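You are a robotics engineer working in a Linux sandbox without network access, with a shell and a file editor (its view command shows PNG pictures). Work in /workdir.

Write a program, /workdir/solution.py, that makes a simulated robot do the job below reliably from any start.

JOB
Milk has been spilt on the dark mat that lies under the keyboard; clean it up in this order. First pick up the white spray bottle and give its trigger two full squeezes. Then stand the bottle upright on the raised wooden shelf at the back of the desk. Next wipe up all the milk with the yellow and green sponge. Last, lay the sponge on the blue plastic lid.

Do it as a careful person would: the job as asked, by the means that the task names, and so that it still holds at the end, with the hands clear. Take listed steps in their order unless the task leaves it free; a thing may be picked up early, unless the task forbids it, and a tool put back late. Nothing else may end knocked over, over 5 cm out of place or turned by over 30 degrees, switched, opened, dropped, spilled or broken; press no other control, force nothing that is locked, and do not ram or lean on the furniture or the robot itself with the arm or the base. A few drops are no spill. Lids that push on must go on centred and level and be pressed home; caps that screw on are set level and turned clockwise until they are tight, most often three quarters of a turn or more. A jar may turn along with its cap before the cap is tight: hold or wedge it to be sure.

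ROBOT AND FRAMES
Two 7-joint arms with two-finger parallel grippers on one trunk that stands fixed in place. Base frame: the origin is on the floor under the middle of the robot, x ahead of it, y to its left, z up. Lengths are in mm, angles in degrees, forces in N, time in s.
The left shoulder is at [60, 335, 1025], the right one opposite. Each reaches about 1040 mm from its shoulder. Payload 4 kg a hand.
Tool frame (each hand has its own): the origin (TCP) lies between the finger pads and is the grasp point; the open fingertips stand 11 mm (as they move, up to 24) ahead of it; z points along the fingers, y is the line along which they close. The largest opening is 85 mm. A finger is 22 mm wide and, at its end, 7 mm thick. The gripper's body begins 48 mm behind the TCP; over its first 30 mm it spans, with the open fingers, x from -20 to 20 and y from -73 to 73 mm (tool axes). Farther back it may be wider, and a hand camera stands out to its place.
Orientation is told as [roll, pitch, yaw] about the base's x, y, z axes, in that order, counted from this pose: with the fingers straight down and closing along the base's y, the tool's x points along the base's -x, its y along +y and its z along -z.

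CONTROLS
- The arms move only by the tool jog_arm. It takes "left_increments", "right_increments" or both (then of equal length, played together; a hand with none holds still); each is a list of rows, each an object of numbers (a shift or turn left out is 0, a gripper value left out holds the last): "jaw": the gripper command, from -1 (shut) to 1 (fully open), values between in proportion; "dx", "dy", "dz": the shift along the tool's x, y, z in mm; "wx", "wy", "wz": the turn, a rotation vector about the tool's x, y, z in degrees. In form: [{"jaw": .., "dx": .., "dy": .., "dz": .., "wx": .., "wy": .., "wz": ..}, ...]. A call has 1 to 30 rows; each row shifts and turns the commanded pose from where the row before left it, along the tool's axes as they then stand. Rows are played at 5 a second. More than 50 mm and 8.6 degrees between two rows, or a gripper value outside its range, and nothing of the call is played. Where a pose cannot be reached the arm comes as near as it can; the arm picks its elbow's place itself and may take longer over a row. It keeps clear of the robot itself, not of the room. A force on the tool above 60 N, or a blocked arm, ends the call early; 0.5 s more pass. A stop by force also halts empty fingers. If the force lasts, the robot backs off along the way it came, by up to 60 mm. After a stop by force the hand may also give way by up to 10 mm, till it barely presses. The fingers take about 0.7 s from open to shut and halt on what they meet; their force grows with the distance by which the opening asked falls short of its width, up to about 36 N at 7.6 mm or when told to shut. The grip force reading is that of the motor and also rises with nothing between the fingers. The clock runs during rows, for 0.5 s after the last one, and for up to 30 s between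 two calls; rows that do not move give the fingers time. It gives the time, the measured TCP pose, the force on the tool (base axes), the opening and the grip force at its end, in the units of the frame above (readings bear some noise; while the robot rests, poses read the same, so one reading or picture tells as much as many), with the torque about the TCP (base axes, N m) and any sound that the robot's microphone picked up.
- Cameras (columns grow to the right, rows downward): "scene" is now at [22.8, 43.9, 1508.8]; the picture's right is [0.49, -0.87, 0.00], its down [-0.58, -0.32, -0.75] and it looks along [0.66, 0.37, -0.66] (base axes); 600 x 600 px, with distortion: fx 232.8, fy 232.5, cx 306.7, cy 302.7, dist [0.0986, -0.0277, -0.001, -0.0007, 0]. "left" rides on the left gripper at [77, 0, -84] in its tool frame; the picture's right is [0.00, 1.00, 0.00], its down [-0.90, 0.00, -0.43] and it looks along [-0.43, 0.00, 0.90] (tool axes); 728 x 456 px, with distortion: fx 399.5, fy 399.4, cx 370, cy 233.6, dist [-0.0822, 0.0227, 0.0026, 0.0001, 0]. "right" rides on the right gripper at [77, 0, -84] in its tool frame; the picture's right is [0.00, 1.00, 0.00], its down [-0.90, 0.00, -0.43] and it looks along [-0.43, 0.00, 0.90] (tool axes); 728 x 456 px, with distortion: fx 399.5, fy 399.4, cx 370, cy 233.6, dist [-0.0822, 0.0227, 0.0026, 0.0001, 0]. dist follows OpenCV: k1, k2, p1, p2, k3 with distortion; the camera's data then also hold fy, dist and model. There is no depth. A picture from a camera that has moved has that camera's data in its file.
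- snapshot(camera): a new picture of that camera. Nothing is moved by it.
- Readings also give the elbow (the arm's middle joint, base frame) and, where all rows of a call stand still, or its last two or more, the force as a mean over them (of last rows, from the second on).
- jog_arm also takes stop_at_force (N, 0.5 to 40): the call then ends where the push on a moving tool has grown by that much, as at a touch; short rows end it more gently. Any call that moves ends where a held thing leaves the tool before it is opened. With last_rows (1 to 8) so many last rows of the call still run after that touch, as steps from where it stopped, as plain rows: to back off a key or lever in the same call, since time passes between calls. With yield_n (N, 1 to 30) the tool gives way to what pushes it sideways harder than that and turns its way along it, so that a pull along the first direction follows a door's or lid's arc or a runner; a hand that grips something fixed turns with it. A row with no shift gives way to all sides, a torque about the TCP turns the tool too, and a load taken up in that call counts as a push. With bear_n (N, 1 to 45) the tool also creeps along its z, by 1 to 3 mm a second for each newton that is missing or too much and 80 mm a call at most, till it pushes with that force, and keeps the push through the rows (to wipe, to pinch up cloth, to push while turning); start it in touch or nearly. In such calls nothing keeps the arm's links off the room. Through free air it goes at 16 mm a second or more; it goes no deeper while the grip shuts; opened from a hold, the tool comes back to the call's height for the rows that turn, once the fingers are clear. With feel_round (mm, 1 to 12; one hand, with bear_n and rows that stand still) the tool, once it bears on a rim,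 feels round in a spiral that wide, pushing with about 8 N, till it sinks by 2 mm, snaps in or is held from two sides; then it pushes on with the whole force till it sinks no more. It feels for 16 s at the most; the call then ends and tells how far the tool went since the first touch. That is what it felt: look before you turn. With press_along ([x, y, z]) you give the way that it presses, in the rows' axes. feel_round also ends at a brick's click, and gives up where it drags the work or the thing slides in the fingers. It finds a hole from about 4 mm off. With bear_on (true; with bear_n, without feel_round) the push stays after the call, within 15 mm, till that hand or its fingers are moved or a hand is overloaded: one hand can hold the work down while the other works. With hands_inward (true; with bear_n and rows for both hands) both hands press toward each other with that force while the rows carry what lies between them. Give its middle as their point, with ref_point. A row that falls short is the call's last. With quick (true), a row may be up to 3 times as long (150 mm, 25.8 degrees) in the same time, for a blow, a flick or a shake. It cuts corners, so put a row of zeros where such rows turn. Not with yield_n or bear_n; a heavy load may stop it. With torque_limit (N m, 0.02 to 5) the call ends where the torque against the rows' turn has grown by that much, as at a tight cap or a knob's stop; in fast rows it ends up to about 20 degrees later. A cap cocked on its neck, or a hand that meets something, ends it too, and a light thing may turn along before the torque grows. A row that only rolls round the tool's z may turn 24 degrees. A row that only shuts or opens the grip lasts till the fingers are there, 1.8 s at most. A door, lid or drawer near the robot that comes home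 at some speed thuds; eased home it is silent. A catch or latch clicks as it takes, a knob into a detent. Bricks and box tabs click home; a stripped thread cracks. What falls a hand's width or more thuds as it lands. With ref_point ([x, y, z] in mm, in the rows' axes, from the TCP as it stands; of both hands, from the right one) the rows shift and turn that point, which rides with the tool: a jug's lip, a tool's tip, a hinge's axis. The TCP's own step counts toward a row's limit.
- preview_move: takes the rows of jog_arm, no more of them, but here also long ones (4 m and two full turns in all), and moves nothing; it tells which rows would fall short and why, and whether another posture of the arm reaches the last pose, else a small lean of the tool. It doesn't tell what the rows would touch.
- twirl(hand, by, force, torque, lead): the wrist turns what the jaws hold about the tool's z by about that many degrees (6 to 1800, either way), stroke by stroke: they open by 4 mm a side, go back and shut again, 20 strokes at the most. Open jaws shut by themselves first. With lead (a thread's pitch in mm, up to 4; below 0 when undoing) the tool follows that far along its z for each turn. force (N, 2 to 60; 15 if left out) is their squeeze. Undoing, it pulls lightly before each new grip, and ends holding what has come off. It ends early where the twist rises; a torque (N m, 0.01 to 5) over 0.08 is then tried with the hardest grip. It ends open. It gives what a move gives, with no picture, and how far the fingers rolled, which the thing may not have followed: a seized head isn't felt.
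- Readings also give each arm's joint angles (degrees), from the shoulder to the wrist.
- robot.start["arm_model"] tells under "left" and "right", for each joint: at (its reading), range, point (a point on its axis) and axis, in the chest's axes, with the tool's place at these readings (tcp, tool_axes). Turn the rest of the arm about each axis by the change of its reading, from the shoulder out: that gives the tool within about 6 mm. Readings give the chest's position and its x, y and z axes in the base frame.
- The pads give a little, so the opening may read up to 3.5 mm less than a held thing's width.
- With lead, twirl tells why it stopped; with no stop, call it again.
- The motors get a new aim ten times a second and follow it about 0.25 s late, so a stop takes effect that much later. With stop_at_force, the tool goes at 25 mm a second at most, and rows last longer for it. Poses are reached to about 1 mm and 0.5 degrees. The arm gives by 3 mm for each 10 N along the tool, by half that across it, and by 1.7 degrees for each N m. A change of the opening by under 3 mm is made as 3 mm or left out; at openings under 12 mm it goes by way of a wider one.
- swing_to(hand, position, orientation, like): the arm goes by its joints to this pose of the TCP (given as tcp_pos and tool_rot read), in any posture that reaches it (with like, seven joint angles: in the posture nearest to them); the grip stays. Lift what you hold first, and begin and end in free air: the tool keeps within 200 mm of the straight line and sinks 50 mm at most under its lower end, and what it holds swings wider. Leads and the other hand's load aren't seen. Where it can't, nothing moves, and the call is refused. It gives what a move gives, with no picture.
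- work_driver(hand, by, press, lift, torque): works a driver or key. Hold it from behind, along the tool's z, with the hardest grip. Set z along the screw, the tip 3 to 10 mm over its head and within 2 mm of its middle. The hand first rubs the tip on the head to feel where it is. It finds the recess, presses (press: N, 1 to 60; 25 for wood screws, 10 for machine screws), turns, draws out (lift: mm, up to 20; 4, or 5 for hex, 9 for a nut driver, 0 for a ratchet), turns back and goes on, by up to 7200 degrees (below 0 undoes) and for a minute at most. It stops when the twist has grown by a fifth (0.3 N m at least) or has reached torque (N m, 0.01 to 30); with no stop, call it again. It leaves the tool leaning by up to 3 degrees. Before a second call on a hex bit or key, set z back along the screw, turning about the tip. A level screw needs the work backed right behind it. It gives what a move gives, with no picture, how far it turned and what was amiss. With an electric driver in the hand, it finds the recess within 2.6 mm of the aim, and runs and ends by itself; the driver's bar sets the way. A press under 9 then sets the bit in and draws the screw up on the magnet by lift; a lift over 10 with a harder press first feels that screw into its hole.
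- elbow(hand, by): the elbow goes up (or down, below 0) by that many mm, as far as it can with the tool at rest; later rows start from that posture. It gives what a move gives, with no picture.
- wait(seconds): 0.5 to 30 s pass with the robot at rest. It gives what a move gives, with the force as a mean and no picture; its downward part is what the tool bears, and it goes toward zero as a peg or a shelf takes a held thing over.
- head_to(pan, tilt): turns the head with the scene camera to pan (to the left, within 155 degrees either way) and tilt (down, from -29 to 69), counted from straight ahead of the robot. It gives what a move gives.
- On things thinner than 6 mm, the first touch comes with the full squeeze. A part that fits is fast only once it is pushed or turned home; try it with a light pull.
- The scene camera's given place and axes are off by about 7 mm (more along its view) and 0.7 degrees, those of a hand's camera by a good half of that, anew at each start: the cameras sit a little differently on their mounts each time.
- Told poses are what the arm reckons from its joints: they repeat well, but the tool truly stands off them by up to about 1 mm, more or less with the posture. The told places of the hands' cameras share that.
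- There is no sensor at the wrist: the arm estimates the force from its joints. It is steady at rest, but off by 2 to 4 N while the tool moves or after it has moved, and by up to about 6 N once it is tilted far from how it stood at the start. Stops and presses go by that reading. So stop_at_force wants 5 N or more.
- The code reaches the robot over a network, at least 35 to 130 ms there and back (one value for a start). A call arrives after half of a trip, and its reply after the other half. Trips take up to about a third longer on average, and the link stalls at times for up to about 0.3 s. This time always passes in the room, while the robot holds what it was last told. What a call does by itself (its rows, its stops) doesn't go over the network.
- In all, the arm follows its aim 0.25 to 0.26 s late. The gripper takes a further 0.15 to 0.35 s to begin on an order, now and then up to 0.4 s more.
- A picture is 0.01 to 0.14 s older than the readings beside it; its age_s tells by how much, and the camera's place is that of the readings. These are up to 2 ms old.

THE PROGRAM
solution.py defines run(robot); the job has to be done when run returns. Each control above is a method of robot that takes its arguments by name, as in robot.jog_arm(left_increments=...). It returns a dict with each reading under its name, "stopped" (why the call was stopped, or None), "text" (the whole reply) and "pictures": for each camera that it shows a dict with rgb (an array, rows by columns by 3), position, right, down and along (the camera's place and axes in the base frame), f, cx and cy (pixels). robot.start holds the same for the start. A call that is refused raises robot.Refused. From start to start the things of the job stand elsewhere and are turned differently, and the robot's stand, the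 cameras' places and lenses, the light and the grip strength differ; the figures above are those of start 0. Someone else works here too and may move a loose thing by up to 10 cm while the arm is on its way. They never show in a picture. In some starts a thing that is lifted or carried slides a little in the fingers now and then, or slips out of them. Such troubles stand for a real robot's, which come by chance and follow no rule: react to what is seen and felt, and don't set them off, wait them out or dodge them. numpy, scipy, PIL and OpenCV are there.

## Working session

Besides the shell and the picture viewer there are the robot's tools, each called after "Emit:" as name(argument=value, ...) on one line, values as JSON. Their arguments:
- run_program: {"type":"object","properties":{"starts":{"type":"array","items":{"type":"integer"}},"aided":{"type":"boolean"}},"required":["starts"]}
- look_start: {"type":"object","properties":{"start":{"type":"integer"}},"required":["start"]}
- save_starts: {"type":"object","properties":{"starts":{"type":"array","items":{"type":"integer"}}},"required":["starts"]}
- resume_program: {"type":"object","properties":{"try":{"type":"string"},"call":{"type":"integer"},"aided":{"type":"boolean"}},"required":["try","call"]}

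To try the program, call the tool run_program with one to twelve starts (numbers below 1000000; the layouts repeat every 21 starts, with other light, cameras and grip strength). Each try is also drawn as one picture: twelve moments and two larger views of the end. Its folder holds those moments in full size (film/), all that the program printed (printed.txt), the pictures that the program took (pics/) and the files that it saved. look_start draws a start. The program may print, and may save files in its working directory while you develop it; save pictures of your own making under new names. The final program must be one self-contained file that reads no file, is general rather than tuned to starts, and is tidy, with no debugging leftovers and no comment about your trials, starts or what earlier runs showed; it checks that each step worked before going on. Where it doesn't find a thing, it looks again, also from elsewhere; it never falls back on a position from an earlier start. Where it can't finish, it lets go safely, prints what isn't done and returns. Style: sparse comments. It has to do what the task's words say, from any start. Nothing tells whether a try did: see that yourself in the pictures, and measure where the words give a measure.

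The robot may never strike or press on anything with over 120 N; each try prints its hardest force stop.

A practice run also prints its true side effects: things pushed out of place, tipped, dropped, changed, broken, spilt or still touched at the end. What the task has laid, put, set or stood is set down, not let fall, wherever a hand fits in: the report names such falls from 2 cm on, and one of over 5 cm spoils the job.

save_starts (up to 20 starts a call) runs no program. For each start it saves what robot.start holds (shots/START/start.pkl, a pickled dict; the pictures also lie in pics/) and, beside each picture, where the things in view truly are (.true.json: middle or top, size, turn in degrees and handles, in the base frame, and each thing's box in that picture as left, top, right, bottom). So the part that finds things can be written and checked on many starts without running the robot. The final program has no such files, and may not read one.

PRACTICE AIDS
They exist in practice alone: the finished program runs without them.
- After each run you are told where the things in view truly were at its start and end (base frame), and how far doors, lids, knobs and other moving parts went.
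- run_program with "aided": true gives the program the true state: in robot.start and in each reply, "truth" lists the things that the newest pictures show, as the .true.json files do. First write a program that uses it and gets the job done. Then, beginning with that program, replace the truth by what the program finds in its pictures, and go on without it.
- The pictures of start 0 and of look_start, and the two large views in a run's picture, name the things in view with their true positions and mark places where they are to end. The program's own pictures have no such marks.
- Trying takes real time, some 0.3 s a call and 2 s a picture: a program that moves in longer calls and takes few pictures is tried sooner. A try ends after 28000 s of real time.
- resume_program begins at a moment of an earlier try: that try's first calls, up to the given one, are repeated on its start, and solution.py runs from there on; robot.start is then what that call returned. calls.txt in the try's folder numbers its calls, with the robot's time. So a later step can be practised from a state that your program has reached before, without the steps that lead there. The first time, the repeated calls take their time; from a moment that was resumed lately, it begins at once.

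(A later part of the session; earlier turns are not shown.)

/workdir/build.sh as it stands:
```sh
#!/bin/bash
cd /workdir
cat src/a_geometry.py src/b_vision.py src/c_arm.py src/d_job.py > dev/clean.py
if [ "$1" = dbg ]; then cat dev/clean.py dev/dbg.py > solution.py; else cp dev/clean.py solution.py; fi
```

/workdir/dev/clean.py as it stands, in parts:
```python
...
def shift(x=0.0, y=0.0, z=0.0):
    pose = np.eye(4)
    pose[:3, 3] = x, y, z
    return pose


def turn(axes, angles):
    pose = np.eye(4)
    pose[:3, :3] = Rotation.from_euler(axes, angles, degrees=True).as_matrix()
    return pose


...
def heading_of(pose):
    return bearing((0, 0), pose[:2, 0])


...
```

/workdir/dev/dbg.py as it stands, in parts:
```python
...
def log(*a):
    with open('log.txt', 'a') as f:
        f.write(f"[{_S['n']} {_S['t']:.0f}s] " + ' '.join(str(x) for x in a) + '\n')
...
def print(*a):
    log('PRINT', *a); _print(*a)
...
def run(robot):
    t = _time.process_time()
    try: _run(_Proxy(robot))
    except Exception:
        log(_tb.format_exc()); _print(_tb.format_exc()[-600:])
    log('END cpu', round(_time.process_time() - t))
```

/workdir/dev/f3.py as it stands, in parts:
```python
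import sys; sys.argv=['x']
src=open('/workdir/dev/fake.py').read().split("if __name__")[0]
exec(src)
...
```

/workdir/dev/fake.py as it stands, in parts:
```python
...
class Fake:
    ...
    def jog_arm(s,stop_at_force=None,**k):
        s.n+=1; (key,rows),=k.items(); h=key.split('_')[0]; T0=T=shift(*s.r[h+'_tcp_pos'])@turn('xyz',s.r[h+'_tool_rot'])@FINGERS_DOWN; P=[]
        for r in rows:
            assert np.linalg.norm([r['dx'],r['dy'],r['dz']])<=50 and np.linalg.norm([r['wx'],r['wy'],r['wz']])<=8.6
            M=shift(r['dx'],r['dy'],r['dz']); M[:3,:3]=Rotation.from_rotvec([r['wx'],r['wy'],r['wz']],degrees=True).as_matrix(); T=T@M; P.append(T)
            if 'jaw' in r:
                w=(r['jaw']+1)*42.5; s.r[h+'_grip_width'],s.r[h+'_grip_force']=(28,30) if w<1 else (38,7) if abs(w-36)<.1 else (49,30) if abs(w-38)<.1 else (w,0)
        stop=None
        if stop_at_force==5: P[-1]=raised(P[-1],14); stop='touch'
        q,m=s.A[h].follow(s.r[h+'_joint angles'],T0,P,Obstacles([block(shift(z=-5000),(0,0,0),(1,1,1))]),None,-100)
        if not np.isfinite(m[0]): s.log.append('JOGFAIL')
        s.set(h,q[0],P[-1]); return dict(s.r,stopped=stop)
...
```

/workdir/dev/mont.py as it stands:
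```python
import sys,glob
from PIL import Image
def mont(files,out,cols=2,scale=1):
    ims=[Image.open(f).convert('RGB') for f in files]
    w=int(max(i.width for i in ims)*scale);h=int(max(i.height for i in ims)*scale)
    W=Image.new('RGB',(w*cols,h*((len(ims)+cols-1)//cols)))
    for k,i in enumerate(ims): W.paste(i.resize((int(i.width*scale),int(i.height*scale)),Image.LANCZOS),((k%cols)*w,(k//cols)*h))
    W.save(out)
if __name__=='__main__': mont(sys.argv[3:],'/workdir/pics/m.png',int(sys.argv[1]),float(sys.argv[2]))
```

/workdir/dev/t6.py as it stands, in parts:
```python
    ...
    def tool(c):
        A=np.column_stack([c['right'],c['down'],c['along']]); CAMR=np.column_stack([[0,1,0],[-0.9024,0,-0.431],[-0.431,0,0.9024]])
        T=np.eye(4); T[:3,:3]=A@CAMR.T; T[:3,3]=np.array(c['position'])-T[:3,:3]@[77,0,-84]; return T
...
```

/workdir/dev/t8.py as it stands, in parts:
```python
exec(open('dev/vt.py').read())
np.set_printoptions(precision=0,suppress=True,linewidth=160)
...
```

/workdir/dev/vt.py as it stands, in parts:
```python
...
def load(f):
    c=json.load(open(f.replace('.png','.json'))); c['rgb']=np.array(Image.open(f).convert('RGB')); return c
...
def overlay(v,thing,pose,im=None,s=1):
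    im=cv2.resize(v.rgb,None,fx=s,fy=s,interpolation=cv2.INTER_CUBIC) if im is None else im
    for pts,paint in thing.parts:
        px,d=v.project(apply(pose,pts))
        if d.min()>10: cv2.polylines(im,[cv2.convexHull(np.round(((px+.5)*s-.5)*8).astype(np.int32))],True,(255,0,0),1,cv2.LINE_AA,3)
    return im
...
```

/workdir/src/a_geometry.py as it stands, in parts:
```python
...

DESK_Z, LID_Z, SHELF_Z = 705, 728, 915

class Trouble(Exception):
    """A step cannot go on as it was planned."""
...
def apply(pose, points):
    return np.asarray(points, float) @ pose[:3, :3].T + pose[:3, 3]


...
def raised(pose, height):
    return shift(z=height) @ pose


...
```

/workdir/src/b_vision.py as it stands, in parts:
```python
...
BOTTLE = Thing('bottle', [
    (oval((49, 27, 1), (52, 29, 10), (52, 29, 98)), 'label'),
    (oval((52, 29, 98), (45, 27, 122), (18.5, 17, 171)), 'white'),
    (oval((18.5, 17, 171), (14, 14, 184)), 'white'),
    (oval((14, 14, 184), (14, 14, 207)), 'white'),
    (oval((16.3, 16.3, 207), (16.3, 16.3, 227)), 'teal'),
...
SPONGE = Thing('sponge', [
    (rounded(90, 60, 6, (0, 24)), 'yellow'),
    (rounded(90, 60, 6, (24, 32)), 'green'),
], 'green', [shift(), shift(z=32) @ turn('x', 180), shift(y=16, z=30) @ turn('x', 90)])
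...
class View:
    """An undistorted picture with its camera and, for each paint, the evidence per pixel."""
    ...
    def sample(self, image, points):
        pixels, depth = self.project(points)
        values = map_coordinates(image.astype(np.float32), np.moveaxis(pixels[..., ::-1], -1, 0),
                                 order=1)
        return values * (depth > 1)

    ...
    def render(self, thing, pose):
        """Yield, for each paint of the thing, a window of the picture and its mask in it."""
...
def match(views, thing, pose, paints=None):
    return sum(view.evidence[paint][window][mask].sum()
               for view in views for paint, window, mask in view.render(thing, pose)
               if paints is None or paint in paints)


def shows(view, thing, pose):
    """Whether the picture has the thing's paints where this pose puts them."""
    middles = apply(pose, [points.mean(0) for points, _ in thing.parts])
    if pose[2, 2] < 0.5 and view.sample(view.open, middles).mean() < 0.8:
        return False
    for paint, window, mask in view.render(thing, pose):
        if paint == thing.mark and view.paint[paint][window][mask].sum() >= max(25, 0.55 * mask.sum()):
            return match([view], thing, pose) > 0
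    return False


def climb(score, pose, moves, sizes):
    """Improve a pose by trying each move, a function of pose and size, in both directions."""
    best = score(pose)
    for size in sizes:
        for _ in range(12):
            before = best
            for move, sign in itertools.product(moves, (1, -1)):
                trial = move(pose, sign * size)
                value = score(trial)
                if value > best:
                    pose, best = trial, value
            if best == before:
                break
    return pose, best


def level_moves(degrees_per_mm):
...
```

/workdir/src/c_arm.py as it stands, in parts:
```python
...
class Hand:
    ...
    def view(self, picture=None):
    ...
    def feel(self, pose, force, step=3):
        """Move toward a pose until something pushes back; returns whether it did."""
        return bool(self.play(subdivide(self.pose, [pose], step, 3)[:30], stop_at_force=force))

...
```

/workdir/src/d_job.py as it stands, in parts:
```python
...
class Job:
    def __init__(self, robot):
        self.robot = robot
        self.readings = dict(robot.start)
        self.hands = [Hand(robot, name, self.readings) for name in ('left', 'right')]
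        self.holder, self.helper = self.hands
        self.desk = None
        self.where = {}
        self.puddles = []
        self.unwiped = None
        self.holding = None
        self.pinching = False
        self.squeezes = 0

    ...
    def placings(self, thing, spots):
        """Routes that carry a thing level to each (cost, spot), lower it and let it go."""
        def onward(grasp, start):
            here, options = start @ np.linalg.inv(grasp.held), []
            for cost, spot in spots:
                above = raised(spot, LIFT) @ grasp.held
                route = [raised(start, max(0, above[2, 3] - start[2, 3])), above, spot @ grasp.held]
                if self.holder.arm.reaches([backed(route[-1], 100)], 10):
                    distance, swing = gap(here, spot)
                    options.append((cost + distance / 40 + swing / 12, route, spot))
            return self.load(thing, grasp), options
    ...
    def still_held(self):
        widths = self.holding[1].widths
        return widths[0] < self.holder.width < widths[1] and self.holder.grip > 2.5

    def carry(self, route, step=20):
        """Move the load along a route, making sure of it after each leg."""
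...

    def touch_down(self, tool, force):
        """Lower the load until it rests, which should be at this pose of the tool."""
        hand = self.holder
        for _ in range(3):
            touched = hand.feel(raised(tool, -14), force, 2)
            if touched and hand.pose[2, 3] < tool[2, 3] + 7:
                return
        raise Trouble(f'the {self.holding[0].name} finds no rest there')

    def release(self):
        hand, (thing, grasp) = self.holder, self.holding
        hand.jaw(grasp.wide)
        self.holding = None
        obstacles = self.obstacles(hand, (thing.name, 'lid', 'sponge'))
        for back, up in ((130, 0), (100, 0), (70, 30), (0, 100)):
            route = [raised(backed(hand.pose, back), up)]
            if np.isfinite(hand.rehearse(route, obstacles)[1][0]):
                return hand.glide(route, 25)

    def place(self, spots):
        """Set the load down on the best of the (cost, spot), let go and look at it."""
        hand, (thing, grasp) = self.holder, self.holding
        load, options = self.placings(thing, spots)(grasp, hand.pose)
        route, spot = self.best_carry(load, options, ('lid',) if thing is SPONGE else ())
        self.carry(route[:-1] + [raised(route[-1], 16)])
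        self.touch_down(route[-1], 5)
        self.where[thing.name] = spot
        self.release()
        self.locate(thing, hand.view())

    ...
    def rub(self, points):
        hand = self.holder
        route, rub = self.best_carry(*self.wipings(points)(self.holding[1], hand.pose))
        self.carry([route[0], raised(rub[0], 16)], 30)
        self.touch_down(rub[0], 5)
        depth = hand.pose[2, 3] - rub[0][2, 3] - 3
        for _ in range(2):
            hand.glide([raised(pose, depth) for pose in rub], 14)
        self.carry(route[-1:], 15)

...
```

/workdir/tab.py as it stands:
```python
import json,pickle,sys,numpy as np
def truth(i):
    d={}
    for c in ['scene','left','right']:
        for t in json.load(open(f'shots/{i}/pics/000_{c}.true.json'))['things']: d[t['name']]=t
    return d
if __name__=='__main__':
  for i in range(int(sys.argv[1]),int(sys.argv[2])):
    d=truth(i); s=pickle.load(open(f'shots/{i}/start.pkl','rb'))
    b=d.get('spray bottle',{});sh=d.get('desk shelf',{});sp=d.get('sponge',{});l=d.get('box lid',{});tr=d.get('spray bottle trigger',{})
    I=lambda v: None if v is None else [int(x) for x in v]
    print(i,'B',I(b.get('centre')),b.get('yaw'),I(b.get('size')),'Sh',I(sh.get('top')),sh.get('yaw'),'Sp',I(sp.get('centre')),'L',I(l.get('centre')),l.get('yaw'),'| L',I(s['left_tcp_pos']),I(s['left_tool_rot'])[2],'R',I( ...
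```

Emit:
run_program(starts=[1,6], aided=true)

```text
start 1: the program ran to its end; ended at 504 s after 348 calls; force stops 0; side effects: sponge was laid on the spill, not wiped over it; picture: runs/011_start1/film.png
truly, at the start (base frame, mm): spray bottle middle [761.0, 371.0, 840.0], turned 156.0 degrees; spray bottle trigger middle [794.0, 356.0, 930.0], turned to -0.0 degrees (shut 0.0, open 20.0); desk shelf top [884.0, 686.0, 915.0], turned -45.0 degrees; sponge middle [623.0, 179.0, 721.0]; box lid middle [509.0, 481.0, 717.0], turned 45.0 degrees
truly, at the end (base frame, mm): spray bottle middle [705.0, 298.0, 840.0], turned 125.0 degrees; spray bottle trigger middle [726.0, 268.0, 930.0], turned to -0.0 degrees (shut 0.0, open 20.0); desk shelf top [884.0, 686.0, 915.0], turned -45.0 degrees; sponge middle [623.0, 179.0, 721.0]; box lid middle [509.0, 481.0, 717.0], turned 45.0 degrees
truly, parts that move: spray bottle trigger turns from 0 (shut) to 20 (open) degrees: -0 at the start, -0 to 20 on the way, -0 at the end; loudspeaker volume knob turns from 0 (shut) to 270 (open) degrees: 0 at the start, 0 to 0 on the way, 0 at the end
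Trouble while standing the bottle on the shelf: the bottle is never where it was seen.
Trouble while standing the bottle on the shelf: the bottle is never where it was seen.
Trouble while standing the bottle on the shelf: the bottle is never where it was seen.
Trouble while standing the bottle on the shelf: the bottle is never where it was seen.
Trouble while standing the bottle on the shelf: the bottle is never where it was seen.
Trouble while standing the bottle on the shelf: the bottle is never where it was seen.
Not done: standing the bottle on the shelf; wiping up the milk; laying the sponge on the lid; taking the hands away.

start 6: the program ran to its end; ended at 293 s after 177 calls; force stops 0; side effects: none; picture: runs/011_start6/film.png
truly, at the start (base frame, mm): spray bottle middle [409.0, -844.0, 840.0], turned -163.0 degrees; spray bottle trigger middle [444.0, -833.0, 930.0], turned to -0.0 degrees (shut 0.0, open 20.0); desk shelf top [686.0, -884.0, 915.0], turned -135.0 degrees; sponge middle [187.0, -536.0, 721.0]; box lid middle [481.0, -509.0, 717.0], turned -45.0 degrees
truly, at the end (base frame, mm): spray bottle middle [686.0, -863.0, 1050.0], turned 155.0 degrees; sponge middle [454.0, -532.0, 741.0]; box lid middle [481.0, -509.0, 717.0], turned -45.0 degrees
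truly, parts that move: spray bottle trigger turns from 0 (shut) to 20 (open) degrees: -0 at the start, -0 to 20 on the way, -0 at the end; loudspeaker volume knob turns from 0 (shut) to 270 (open) degrees: 0 at the start, 0 to 0 on the way, 0 at the end; control key slides from 0 (shut) to 4 (open) mm: -0 at the start, -0 to -0 on the way, -0 at the end; function key slides from 0 (shut) to 4 (open) mm: -0 at the start, -0 to -0 on the way, -0 at the end; shift key slides from 0 (shut) to 4 (open) mm: -0 at the start, -0 to -0 on the way, -0 at the end; alt key slides from 0 (shut) to 4 (open) mm: -0 at the start, -0 to -0 on the way, -0 at the end; caps lock key slides from 0 (shut) to 4 (open) mm: -0 at the start, -0 to -0 on the way, -0 at the end; letter z key slides from 0 (shut) to 4 (open) mm: -0 at the start, -0 to -0 on the way, -0 at the end
Trouble while squeezing the trigger twice: the bottle finds no rest there.
Trouble while laying the sponge on the lid: the sponge finds no rest there.
```

```bash
cd /workdir; grep -n "trigger [12]" runs/011_start1/log.txt; awk '/shelve/{f=1} f' runs/011_start1/log.txt | head -24 | cut -c1-170; echo; awk '/squeeze/{f=1} f' runs/011_start6/log.txt | cut -c1-190 | sed 's/stopped in row/row/; s/the force on the tool changed.*//'
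```

```text
43:[33 53s]    snap right trigger 20.0
50:[39 62s]    snap right trigger 20.0
[54 85s] shelve
[54 85s] park right
[54 85s] pick bottle
[55 88s]    jog_a l 9   [628.3 405.2 931.6] F [ 2.4 -1.7  0.1] w 84.9 g 0.0  
[56 90s]    jog_a l 6  jaw56 [628.3 404.9 932. ] F [ 2.8 -1.4 -0.4] w 55.5 g 0.0  
[58 91s]    snap left trigger -0.0
[58 91s] spot bottle NONE 
[58 91s] rise left
[59 93s]    jog_a l 4   [ 628.5  404.7 1082.1] F [ 3.7 -2.5  0.4] w 55.5 g 0.1  
[60 95s]    jog_a l 6   [ 427.   478.7 1102.2] F [ 1.  -2.4  0.1] w 55.5 g 0.0  
[62 96s]    snap left trigger -0.0
[62 96s] spot bottle [701.9 300.1 705. ] h123 up0 err [-1.3 -0.4  0. ] -1.6
[63 99s]    jog_a l 7   [630.2 407.9 931.3] F [ 2.1 -2.8  0.2] w 55.5 g 0.0  
[64 100s]    jog_a l 6  jaw56 [630.  408.6 931.1] F [ 2.9 -4.3  0.4] w 55.5 g 0.0  
[66 102s]    snap left trigger -0.0
[66 102s] spot bottle NONE 
[66 102s] rise left
[67 103s]    jog_a l 4   [ 630.8  408.5 1081.4] F [ 3.  -1.7 -1.6] w 55.5 g 0.0  
[68 105s]    jog_a l 6   [ 426.3  479.5 1102.3] F [ 2.3 -1.1  0.6] w 55.5 g 0.0  
[70 106s]    snap left trigger -0.0
[70 106s] spot bottle [702.3 298.9 705. ] h123 up0 err [-1.  -1.5  0. ] -1.6
[71 110s]    jog_a l 7   [631.  408.8 932.8] F [ 1.7 -2.8 -0.3] w 55.5 g 0.0  
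[72 112s]    jog_a l 6  jaw56 [631.3 407.5 931.9] F [ 2.2 -2.  -0.6] w 55.5 g 0.0  
[74 113s]    snap left trigger -0.0

[34 59s] squeeze
[35 61s]    jog_a l 6  jaw65 [ 126.8 -619.4  958.9] F [ 3.7 -1.1 -2. ] w 65.2 g 0.1  
[36 63s]    jog_a l 4  jaw49 [ 122.6 -615.   957.4] F [ 4.8  1.3 -3.1] w 51.6 g 18.4  ['heard: click']
[37 65s]    jog_a l 6  jaw38 [ 122.2 -615.9  957.8] F [ 7.5  2.6 -3.9] w 51.6 g 38.0  
[38 65s]    snap left trigger 20.0
[39 66s]    jog_a l 4  jaw65 [ 124.6 -620.1  958.8] F [ 4.6 -1.2 -2.9] w 65.2 g 1.3  
[40 68s]    jog_a l 6  jaw76 [ 123.9 -619.5  959.6] F [ 2.7 -1.1 -2.8] w 76.4 g 0.0  
[40 68s] squeeze
[41 70s]    jog_a l 6  jaw65 [ 124.8 -619.9  959.7] F [ 5.1 -0.6 -2. ] w 65.6 g 1.3  
[42 71s]    jog_a l 4  jaw49 [ 122.1 -615.8  958.3] F [ 8.4 -2.3 -3.5] w 52.0 g 18.9  ['heard: click']
[43 73s]    jog_a l 6  jaw38 [ 121.6 -615.9  958.4] F [ 9.  -0.7 -3.9] w 52.0 g 37.3  
[44 73s]    snap left trigger 20.0
[45 75s]    jog_a l 4  jaw65 [ 124.2 -619.9  959.4] F [ 6.9 -1.1 -3.7] w 65.6 g 2.0  
[46 76s]    jog_a l 6  jaw76 [ 124.5 -618.9  958.2] F [ 1.8  0.2 -2.2] w 75.6 g 0.1  
[47 78s]    jog_a l 6  jaw76 [ 124.5 -618.9  958. ] F [ 1.8  0.2 -2.3] w 75.6 g 0.1  
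[48 80s]    jog_a l 6   [ 171.7 -498.2  969.8] F [ 2.7 -1.5 -2.3] w 75.6 g 0.0  
[50 81s]    snap left trigger -0.0
[50 81s] hanging ('[ 111.5 -613.4  754.1] h159 up0', 'vs expected', array([0. , 0. , 0.5]), np.float64(0.0)) true [115.0, -614.0, 887.0]
[50 81s] park left
[51 84s]    swing l    [ 596.8 -337.5 1035.2] F [ 3.6 -1.4 -1.3] w 75.6 g 0.0  
[52 87s]    swing l    [ 763.4   37.8 1084.5] F [ 1.6 -0.6  1.4] w 75.6 g 0.1  
[53 89s]    swing l    [ 632.2  336.  1115.1] F [ 0.8 -0.9  1.9] w 75.6 g 0.0  
[54 92s]    swing l    [ 380.3  413.3 1169.7] F [ 1.2 -1.  -0.5] w 75.6 g 0.0  
[55 93s]    jog_a l 1   [ 380.3  419.9 1170.3] F [ 0.5 -1.  -0.2] w 76.0 g 0.1  
[55 93s] place
[56 94s]    jog_a r 1   [ 111.7 -612.9 1009.8] F [-0.6  0.6 -7.9] w 24.0 g 38.6  
[57 96s]    jog_a r 9   [ 230.3 -748.  1008.8] F [-1.4  0.1 -8.9] w 24.0 g 39.1  
[58 97s]    jog_a r 2   [ 230.4 -747.   977.1] F [-2.5  0.4 -8.4] w 24.0 g 38.6  
[58 97s] touch_down
[59 99s]    jog_a r 16 {'stop_at_force': 5}  [ 230.3 -747.8  968.4] F [-0.7  0.5 -7.4] w 24.0 g 38.6 STOP row 7 (right hand): 
[60 100s]    jog_a r 11 {'stop_at_force': 5}  [ 230.4 -747.4  968.4] F [-0.8 -1.9 -7.4] w 24.0 g 38.8 STOP row 3 (right hand): 
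[61 101s]    jog_a r 11 {'stop_at_force': 5}  [ 230.3 -747.1  968.3] F [-0.5 -1.6 -6.9] w 24.0 g 38.8 STOP row 3 (right hand): 
[61 101s] PRINT Trouble while squeezing the trigger twice: the bottle finds no rest there.
[61 101s] let_go
[61 101s] place
[62 103s]    jog_a r 3   [ 230.4 -746.8 1008.7] F [-1.2 -1.3 -9.7] w 24.0 g 38.0  
[63 103s]    jog_a r 1   [ 230.6 -747.  1009.2] F [-1.4 -1.2 -9.7] w 24.0 g 38.7  
[64 104s]    jog_a r 2   [ 230.5 -747.7  976.5] F [-2.2 -0.1 -7.7] w 24.0 g 39.0  
[64 104s] touch_down
[65 106s]    jog_a r 15 {'stop_at_force': 5}  [ 230.9 -748.5  968.4] F [-2.1 -0.7 -4.1] w 24.0 g 38.4 STOP row 6 (right hand): 
[66 108s]    jog_a r 11 {'stop_at_force': 5}  [ 230.6 -748.4  968.4] F [-2.4  0.1 -5.6] w 24.0 g 38.7 STOP row 3 (right hand): 
[67 109s]    jog_a r 11 {'stop_at_force': 5}  [ 230.8 -748.6  968.5] F [-2.3  0.7 -6. ] w 24.0 g 38.9 STOP row 3 (right hand): 
[68 110s]    jog_a r 20 {'stop_at_force': 7}  [ 230.5 -748.1  968.5] F [-1.   0.4 -8. ] w 24.0 g 38.7 STOP row 4 (right hand): 
[68 110s] release
[69 112s]    jog_a r 6  jaw85 [ 230.9 -748.7  968. ] F [-1.6  0.9 -1.4] w 84.8 g 0.1  
[70 114s]    jog_a r 6   [ 199.9 -733.1 1094. ] F [-2.8  1.7 -1.1] w 84.8 g 0.0  
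[72 115s]    snap right trigger -0.0
[72 115s] spot bottle [ 230.4 -749.   705. ] h155 up0 err [-0.9 -0.3  0. ] -0.1
[72 115s] spray
[72 115s] shelve
[72 115s] park left
[72 115s] pick bottle
[73 118s]    jog_a r 9   [ 102.1 -738.1  931.3] F [-1.9  2.4 -1.5] w 84.8 g 0.0  
[74 121s]    jog_a r 6  jaw56 [ 102.1 -737.8  931.3] F [-2.4  2.8 -1.1] w 56.0 g 0.1  
[76 122s]    snap right trigger -0.0
[76 122s] spot bottle [ 232.6 -749.   705. ] h156 up0 err [ 1.3 -0.3  0. ] 0.9
[77 124s]    jog_a r 3   [ 170.6 -744.4  913.4] F [-1.6  2.  -0.2] w 56.0 g 0.0  
[79 125s]    snap right trigger -0.0
[79 125s] spot bottle [ 231.7 -749.1  705. ] h155 up0 err [ 0.4 -0.4  0. ] -0.1
[80 126s]    jog_a r 2   [ 194.  -745.2  907.5] F [-2.3  0.6 -1. ] w 56.0 g 0.1  
[81 128s]    jog_a r 8 {'stop_at_force': 12}  [ 228.  -748.8  897.1] F [-1.9  1.8 -0.5] w 55.6 g 0.1  
[82 131s]    jog_a r 6  jaw0 [ 227.9 -749.3  897.2] F [-2.7  2.9 -0.7] w 30.4 g 38.7  
[83 132s]    jog_a r 5   [ 227.1 -749.1  945.7] F [-1.6  1.7 -8.1] w 30.4 g 38.7  
[83 132s] place
[84 135s]    jog_a r 11   [ 227.3 -750.5 1156.6] F [-1.4  2.5 -9. ] w 30.4 g 38.8  
[85 141s]    jog_a r 24   [ 680.8 -859.8 1154.8] F [-2.1  2.4 -8.7] w 30.4 g 38.5  
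[86 142s]    jog_a r 2   [ 679.3 -862.  1125.1] F [-3.5  2.4 -7.5] w 30.4 g 38.6  
[86 142s] touch_down
[87 145s]    jog_a r 16 {'stop_at_force': 5}  [ 679.2 -862.  1107.5] F [-2.3  2.5 -6.7] w 30.4 g 38.4 STOP row 12 (right hand): 
[87 145s] release
[88 148s]    jog_a r 6  jaw56 [ 679.3 -862.  1106.9] F [-2.2  1.   0.7] w 56.4 g 0.0  
[89 150s]    jog_a r 6   [ 554.5 -850.6 1140.2] F [-2.2  1.6 -0.7] w 56.4 g 0.1  
[91 151s]    snap right trigger -0.0
[91 151s] spot bottle [ 681.6 -861.9  915. ] h155 up0 err [-1.7 -0.1 -0. ] -0.1
[91 151s] wipe
[91 151s] find_milk
[92 154s]    swing r    [ 241.4 -910.6 1171.5] F [-0.7  1.7 -0.2] w 56.4 g 0.0  
[93 156s]    swing r    [ -21.5 -802.6 1195.1] F [-1.4  2.  -0.8] w 56.4 g 0.1  
[94 159s]    swing r    [-159.3 -592.9 1204. ] F [-0.8  0.1 -0.9] w 56.4 g 0.1  
[95 160s]    jog_a r 3   [-160.4 -590.2 1102.7] F [-2.5  0.9 -1.3] w 56.4 g 0.0  
[97 161s]    snap right trigger -0.0
[97 161s] puddles [(2748, array([  68.7, -822.4,  706. ]))]
[97 161s] pick sponge
[98 166s]    jog_a r 12   [ 114.6 -598.5  828. ] F [-0.9  0.5 -0.2] w 56.4 g 0.1  
[99 169s]    jog_a r 6  jaw76 [ 115.4 -597.5  828. ] F [-2.   0.8 -0.6] w 76.4 g 0.1  
[101 170s]    snap right trigger -0.0
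[101 170s] spot sponge [ 184.6 -537.2  705. ] h40 up0 err [-2.4 -1.2  0. ] 0.0
[102 172s]    jog_a r 3   [ 153.1 -565.1  778.8] F [-2.6 -0.1  1.3] w 76.4 g 0.0  
[104 172s]    snap right trigger -0.0
[104 172s] spot sponge [ 185.7 -538.3  705. ] h40 up0 err [-1.3 -2.3  0. ] 0.0
[105 174s]    jog_a r 2   [ 166.5 -554.4  760.6] F [-1.  -1.2 -0.8] w 76.4 g 0.0  
[106 176s]    jog_a r 8 {'stop_at_force': 12}  [ 185.4 -538.1  735.5] F [-2.6 -0.1  1.3] w 76.4 g 0.0  
[107 178s]    jog_a r 6  jaw36 [ 185.2 -538.5  737.6] F [-4.  -0.1  5.4] w 38.0 g 7.9  
[108 180s]    jog_a r 4   [ 186.1 -537.6  781.4] F [-2.1  0.2 -1.6] w 37.6 g 6.3  
[109 183s]    jog_a r 14   [ -76.6 -825.7  803. ] F [-2.   1.5 -1.1] w 37.6 g 6.1  
[111 184s]    snap right trigger -0.0
[111 184s] puddles [(2760, array([  69.6, -820.9,  706. ]))]
[111 184s] rub
[112 186s]    jog_a r 1   [ -76.9 -823.8  803. ] F [-2.8  0.3 -0.6] w 37.6 g 6.2  
[113 187s]    jog_a r 6   [  64.4 -892.3  761.4] F [-2.6  1.4  0.1] w 37.6 g 6.8  
[113 187s] touch_down
[114 191s]    jog_a r 16 {'stop_at_force': 5}  [  63.8 -892.9  741.2] F [-2.6  1.8  3.1] w 38.0 g 7.5 STOP row 15 (right hand): 
[115 197s]    jog_a r 30   [  81.6 -796.8  738.9] F [-2.  -3.4  5.7] w 38.0 g 7.6  
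[116 201s]    jog_a r 13   [  84.8 -887.5  737.9] F [-3.9  5.4  5.4] w 38.0 g 7.9  
[117 207s]    jog_a r 30   [  82.7 -812.6  738.5] F [-2.1 -2.7  6.1] w 38.0 g 7.9  
[118 210s]    jog_a r 14   [  85.3 -886.9  737.4] F [-3.7  4.6  7.3] w 38.0 g 8.3  
[119 212s]    jog_a r 4   [  83.3 -893.2  789.7] F [-1.7  0.9  0.6] w 37.6 g 6.2  
[120 214s]    jog_a r 6   [ -76.7 -824.2  803.7] F [-1.5 -0.8 -0.4] w 37.6 g 6.6  
[122 215s]    snap right trigger -0.0
[122 215s] leftovers []
[122 215s] lay_sponge
[124 216s]    snap right trigger -0.0
[126 217s]    snap left trigger -0.0
[129 219s]    snap scene trigger -0.0
[129 219s] place
[130 221s]    jog_a r 1   [ -76.4 -823.7  816.7] F [-1.4  0.7 -0.8] w 37.6 g 6.4  
[131 227s]    jog_a r 30   [ 429.3 -502.8  816.7] F [-2.2 -0.7 -1.1] w 37.6 g 6.8  
[132 228s]    jog_a r 2   [ 429.5 -502.3  783.6] F [-1.6 -0.8  1.8] w 37.6 g 6.3  
[132 228s] touch_down
[133 232s]    jog_a r 15 {'stop_at_force': 5}  [ 429.8 -502.1  757.5] F [-2.3 -1.5  5.2] w 38.0 g 7.9  
[134 233s]    jog_a r 2 {'stop_at_force': 5}  [ 429.3 -502.4  755.3] F [-0.8  0.1  8.4] w 38.4 g 9.3  
[135 234s]    jog_a r 1 {'stop_at_force': 5}  [ 429.  -502.4  754.2] F [-0.1  0.8 10.1] w 38.4 g 9.7  
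[135 234s] PRINT Trouble while laying the sponge on the lid: the sponge finds no rest there.
[135 234s] let_go
[135 234s] place
[136 235s]    jog_a r 2   [ 428.4 -501.9  787.7] F [-0.2 -0.4 -1.2] w 37.6 g 6.5  
[137 238s]    jog_a r 15   [ 390.3 -780.   792.5] F [-2.9  0.7 -1.3] w 37.6 g 6.3  
[138 239s]    jog_a r 2   [ 390.7 -780.   760.8] F [-2.8  1.  -1.4] w 37.6 g 5.9  
[138 239s] touch_down
[139 242s]    jog_a r 15 {'stop_at_force': 5}  [ 390.4 -780.   742.4] F [-2.8  2.2  1.8] w 37.6 g 6.6 STOP row 12 (right hand): 
[139 242s] release
[140 245s]    jog_a r 6  jaw76 [ 390.4 -779.7  741.4] F [-3.1  0.6  0.4] w 76.8 g 0.1  
[141 246s]    jog_a r 6   [ 298.4 -770.9  834.2] F [-1.5  1.9 -2. ] w 76.8 g 0.0  
[143 248s]    snap right trigger -0.0
[143 248s] spot sponge [ 389.6 -780.5  705. ] h-6 up0 err [-2.4 -0.5  0. ] -0.7
[143 248s] lay_sponge
[145 249s]    snap right trigger -0.0
[147 250s]    snap left trigger -0.0
[150 252s]    snap scene trigger -0.0
[150 252s] pick sponge
[151 256s]    jog_a r 2   [ 315.  -773.2  842.6] F [-1.6  0.8 -1.7] w 76.8 g 0.0  
[152 258s]    jog_a r 6  jaw76 [ 315.4 -772.7  842.6] F [-1.3  1.  -1.5] w 76.8 g 0.0  
[154 259s]    snap right trigger -0.0
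[154 259s] spot sponge [ 389.5 -782.   705. ] h-6 up0 err [-2.5 -2.   0. ] 0.2
[155 260s]    jog_a r 3   [ 355.3 -778.   784.9] F [-1.7  1.4  0.2] w 76.8 g 0.1  
[157 262s]    snap right trigger -0.0
[157 262s] spot sponge [ 389.5 -780.5  705. ] h-4 up0 err [-2.5 -0.5  0. ] 1.3
[158 263s]    jog_a r 2   [ 369.2 -778.8  764.5] F [-3.3  0.5  0.8] w 76.8 g 0.0  
[159 265s]    jog_a r 8 {'stop_at_force': 12}  [ 389.5 -780.7  735.9] F [-2.4  1.8  0.3] w 76.8 g 0.2  
[160 268s]    jog_a r 6  jaw36 [ 389.2 -781.6  739.2] F [-4.   1.8  4.1] w 38.0 g 8.7  
[161 269s]    jog_a r 4   [ 389.8 -779.7  780.8] F [-4.1  1.3 -1.3] w 37.6 g 6.5  
[161 269s] place
[162 270s]    jog_a r 2   [ 389.4 -779.5  816.1] F [-2.2  0.6 -0.7] w 37.6 g 6.4  
[163 273s]    jog_a r 13   [ 450.4 -532.9  815.8] F [-2.7 -1.  -0.5] w 37.6 g 6.9  
[164 274s]    jog_a r 2   [ 450.9 -533.2  783.9] F [-3.1 -1.1 -0.7] w 37.6 g 6.2  
[164 274s] touch_down
[165 278s]    jog_a r 15 {'stop_at_force': 5}  [ 451.4 -533.9  761.8] F [-2.5 -0.1  3. ] w 37.6 g 6.9 STOP row 14 (right hand): 
[165 278s] release
[166 280s]    jog_a r 6  jaw76 [ 450.6 -534.   761.3] F [-1.  -0.8  0.4] w 76.0 g 0.1  
[167 282s]    jog_a r 6   [ 390.2 -576.4  868.5] F [-1.7 -0.9  0.2] w 76.0 g 0.0  
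[169 283s]    snap right trigger -0.0
[169 283s] spot sponge [ 451.8 -533.3  728. ] h34 up0 err [-2.2 -1.3  3. ] 0.0
[171 284s]    snap right trigger -0.0
[173 286s]    snap left trigger -0.0
[176 288s]    snap scene trigger -0.0
[176 288s] finish
[176 288s] park left
[176 288s] park right
[177 292s]    jog_a r 19   [ 380.4 -419.7 1169.5] F [-1.9 -1.7 -1.4] w 75.6 g 0.1  
[177 292s] END cpu 15
```

View /workdir/runs/011_start6/film.png

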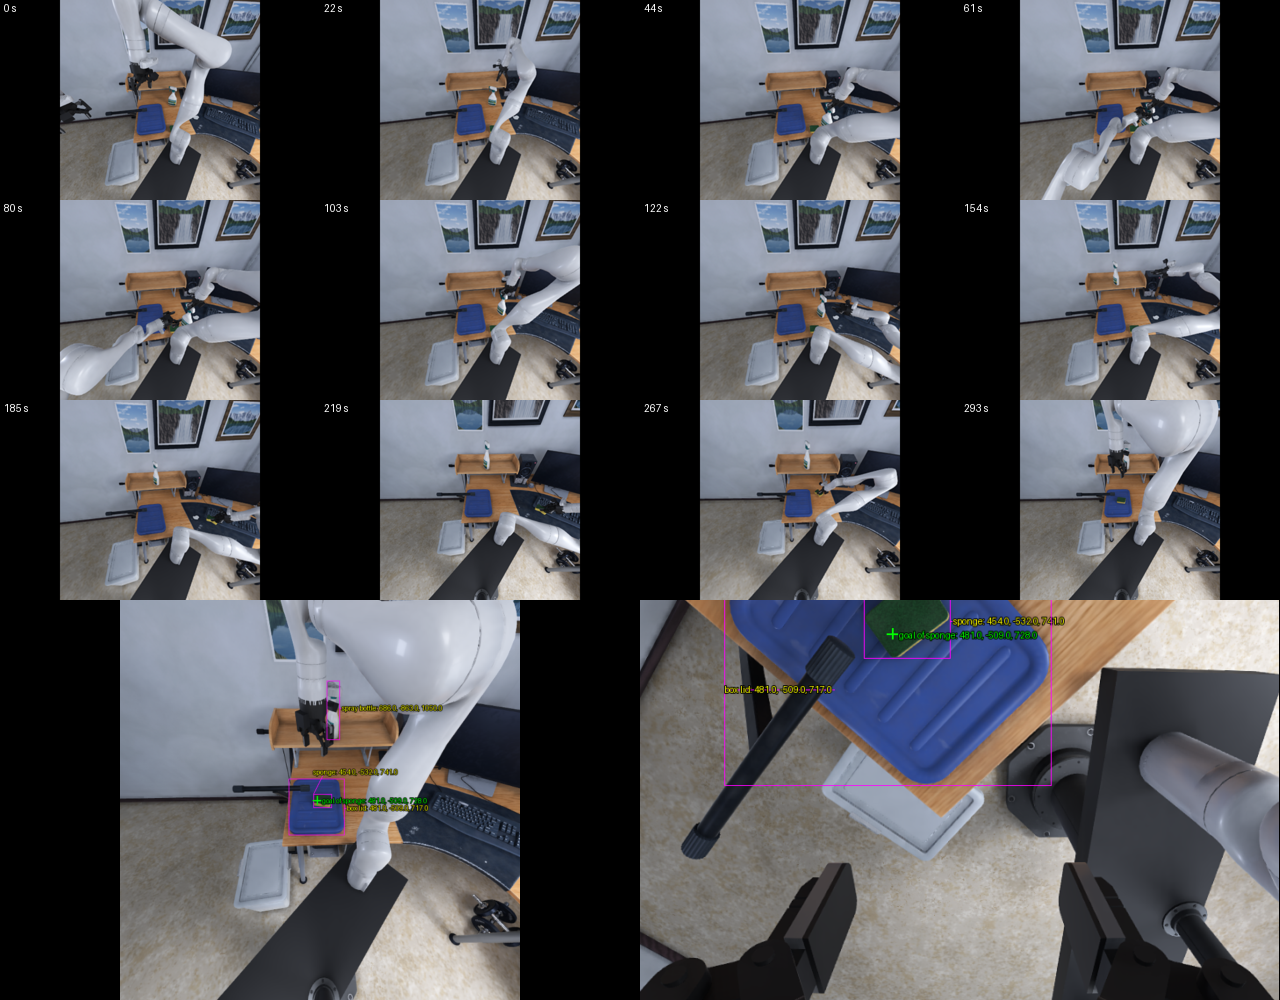

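```bash
cd /workdir; ls runs/011_start6/pics | grep png | tr '\n' ' '; ls runs/011_start1/pics | grep png | head -20 | tr '\n' ' '
```

```text
000_left.png 000_right.png 000_scene.png 011_right.png 016_right.png 020_right.png 038_left.png 042_left.png 048_left.png 056_left.png 063_left.png 091_right.png 096_right.png 099_right.png 114_right.png 121_right.png 126_right.png 129_right.png 137_right.png 151_right.png 153_right.png 155_left.png 158_scene.png 174_right.png 176_right.png 178_left.png 181_scene.png 185_right.png 188_right.png 202_right.png 204_right.png 206_left.png 209_scene.png 000_left.png 000_right.png 000_scene.png 010_left.png 015_left.png 019_left.png 031_right.png 035_right.png 041_right.png 049_right.png 056_right.png 068_left.png 073_left.png 078_left.png 083_left.png 087_left.png 092_left.png 097_left.png 102_left.png 106_left.png 
```

```bash
cd /workdir; A=runs/011_start6/pics; B=runs/011_start1/pics; python3 dev/mont.py 2 1 $A/137_right.png $A/151_right.png $A/096_right.png $A/099_right.png $B/073_left.png $B/041_right.png
```

```text
(no output)
```

View /workdir/pics/m.png

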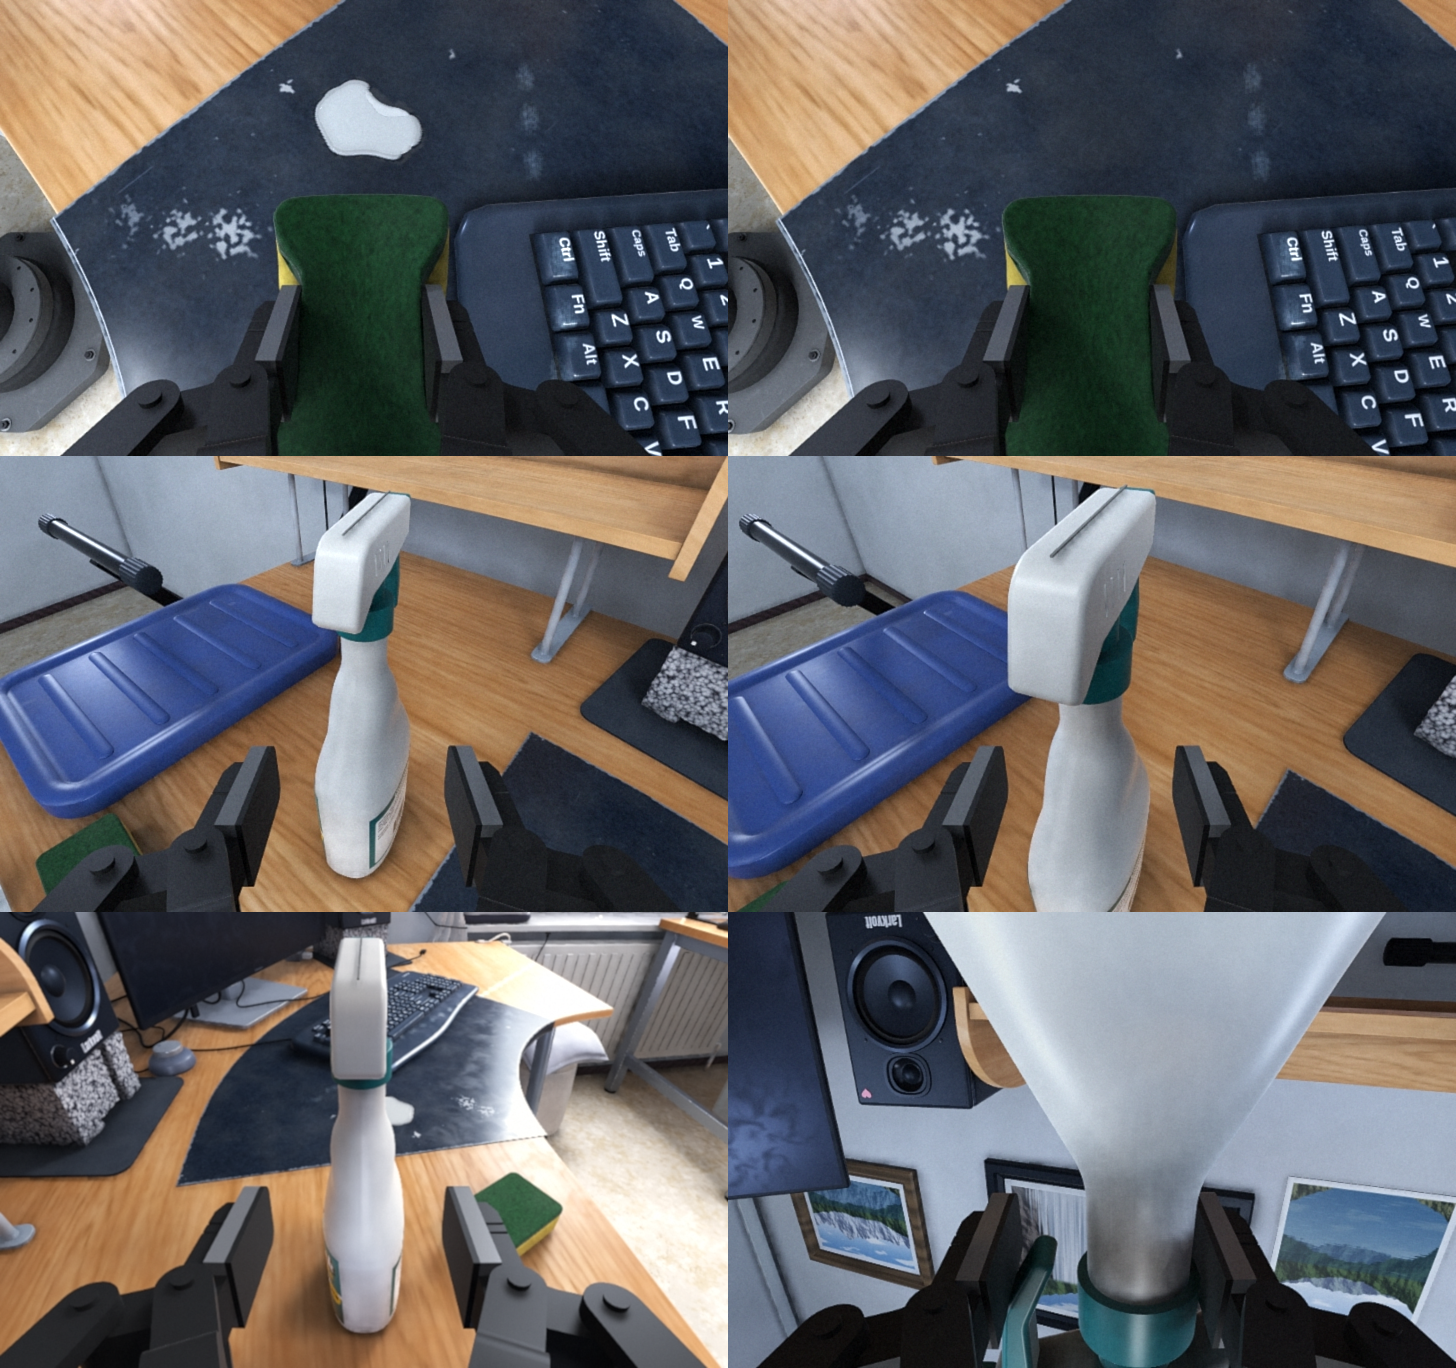

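```bash
cd /workdir; cat > dev/t9.py <<'E'
exec(open('dev/vt.py').read())
p=load('runs/011_start1/pics/073_left.png')
A=np.column_stack([p['right'],p['down'],p['along']]); R=A@np.linalg.inv(np.column_stack([[0,1,0],[-.9,0,-.43],[-.43,0,.9]]))
v=View(p,R@np.array([-3.2,4,-2.2]))
pose=shift(703,300,705)@turn('z',124.5)
pose,s=climb(lambda q:match([v],BOTTLE,q),pose,level_moves(1.5),(3,1.5,.7)); print(pose[:3,3],heading_of(pose),s)
for paint,w,m in v.render(BOTTLE,pose): print(paint,v.paint[paint][w][m].sum(),m.sum())
im=overlay(v,BOTTLE,pose,s=3)[:900,800:1400]
m=np.repeat(cv2.resize((v.paint['teal']*255+v.paint['white']*100).astype(np.uint8),None,fx=3,fy=3,interpolation=0)[:900,800:1400,None],3,2)
Image.fromarray(np.hstack([im,m])).save('pics/m.png')
E
python3 dev/t9.py
```

```text
[700.87867966 302.12132034 705.        ] 124.49999999999999 21400.999999999996
label 3686 4326
teal 530 989
white 19182 20128
```

View /workdir/pics/m.png

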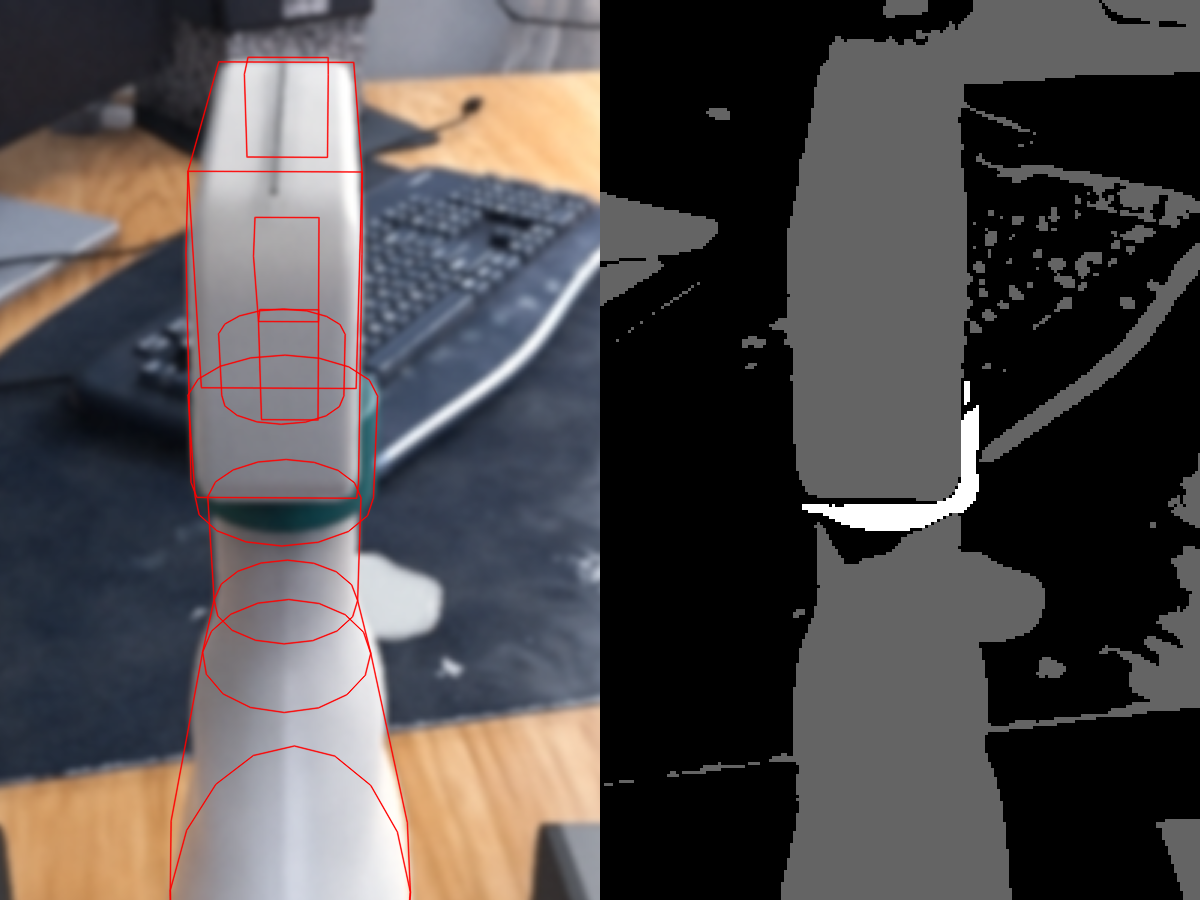

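```bash
cd /workdir; python3 - <<'E'
s=open('src/a_geometry.py').read()
s=s.replace("705, 728, 915","705, 725, 915")
open('src/a_geometry.py','w').write(s)
s=open('src/b_vision.py').read()
a=s.index("def shows("); b=s.index("def climb(")
s=s[:a]+'''def shows(view, thing, pose):
    """Whether the picture has the thing's paints where this pose puts them."""
    middles = apply(pose, [points.mean(0) for points, _ in thing.parts])
    if pose[2, 2] < 0.5 and view.sample(view.open, middles).mean() < 0.8:
        return False
    hits = {paint: view.paint[paint][window][mask] for paint, window, mask in view.render(thing, pose)}
    if thing.mark not in hits or hits[thing.mark].sum() < 25:
        return False
    overall = np.concatenate(list(hits.values())).mean()
    return hits[thing.mark].mean() > (0.2 if overall > 0.8 else 0.55) and match([view], thing, pose) > 0


'''+s[b:]
open('src/b_vision.py','w').write(s)
s=open('src/d_job.py').read()
a=s.index("    def touch_down("); b=s.index("    def release(")
s=s[:a]+'''    def touch_down(self, tool):
        """Lower the load until it rests: at this pose of the tool, or higher if it has slid."""
        hand, thing, last = self.holder, self.holding[0], np.inf
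        for _ in range(5):
            touched = hand.feel(raised(tool, -12), 5, 2.5)
            height = hand.pose[2, 3] - tool[2, 3]
            again = touched and abs(height - last) < 1.5
            if not self.still_held():
                raise Trouble(f'the {thing.name} is not in the hand')
            if (height < 4 and (touched or thing is SPONGE)) or (again and height < 17):
                return
            if again:
                break
            last = height
        self.blocked.append(tool @ np.linalg.inv(self.holding[1].held))
        raise Trouble(f'the {thing.name} finds no rest there')

'''+s[b:]
s=s.replace("""        self.carry(route[:-1] + [raised(route[-1], 16)])
        self.touch_down(route[-1], 5)
""","""        self.carry(route[:-1])
        self.touch_down(route[-1])
""")
s=s.replace("""        self.carry([route[0], raised(rub[0], 16)], 30)
        self.touch_down(rub[0], 5)
""","""        self.carry(route[:2], 30)
        self.touch_down(rub[0])
""")
s=s.replace("""        self.puddles = []
        self.unwiped""","""        self.blocked = []
        self.puddles = []
        self.unwiped""")
s=s.replace("""        def onward(grasp, start):
            here, options = start @ np.linalg.inv(grasp.held), []
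""","""        spots = [(cost + 50 * sum(np.linalg.norm((spot - other)[:3, 3]) < 100 for other in self.blocked), spot)
                 for cost, spot in spots]

        def onward(grasp, start):
            here, options = start @ np.linalg.inv(grasp.held), []
""")
open('src/d_job.py','w').write(s)
s=open('dev/fake.py').read()
s=s.replace("P[-1]=raised(P[-1],14)","P[-1]=raised(P[-1],12)")
open('dev/fake.py','w').write(s)
s=open('dev/dbg.py').read()
s=s.replace("""    log('END cpu'""","""    try: robot.head_to(pan=100, tilt=0)
    except Exception: pass
    log('END cpu'""")
open('dev/dbg.py','w').write(s)
E
./build.sh dbg; cat > dev/sum.sh <<'E'
#!/bin/bash
# short digest of a batch
for d in /workdir/runs/$1_*; do echo "== $(basename $d) $(tail -1 $d/log.txt)"; grep -E "PRINT|REFUSED|NONE|leftovers \[\(|Traceback|Error|left the tool|passed its|blocked|None" $d/log.txt | cut -c1-${2:-170} | head -${3:-10}; done
E
chmod +x dev/sum.sh
```

```text
(no output)
```

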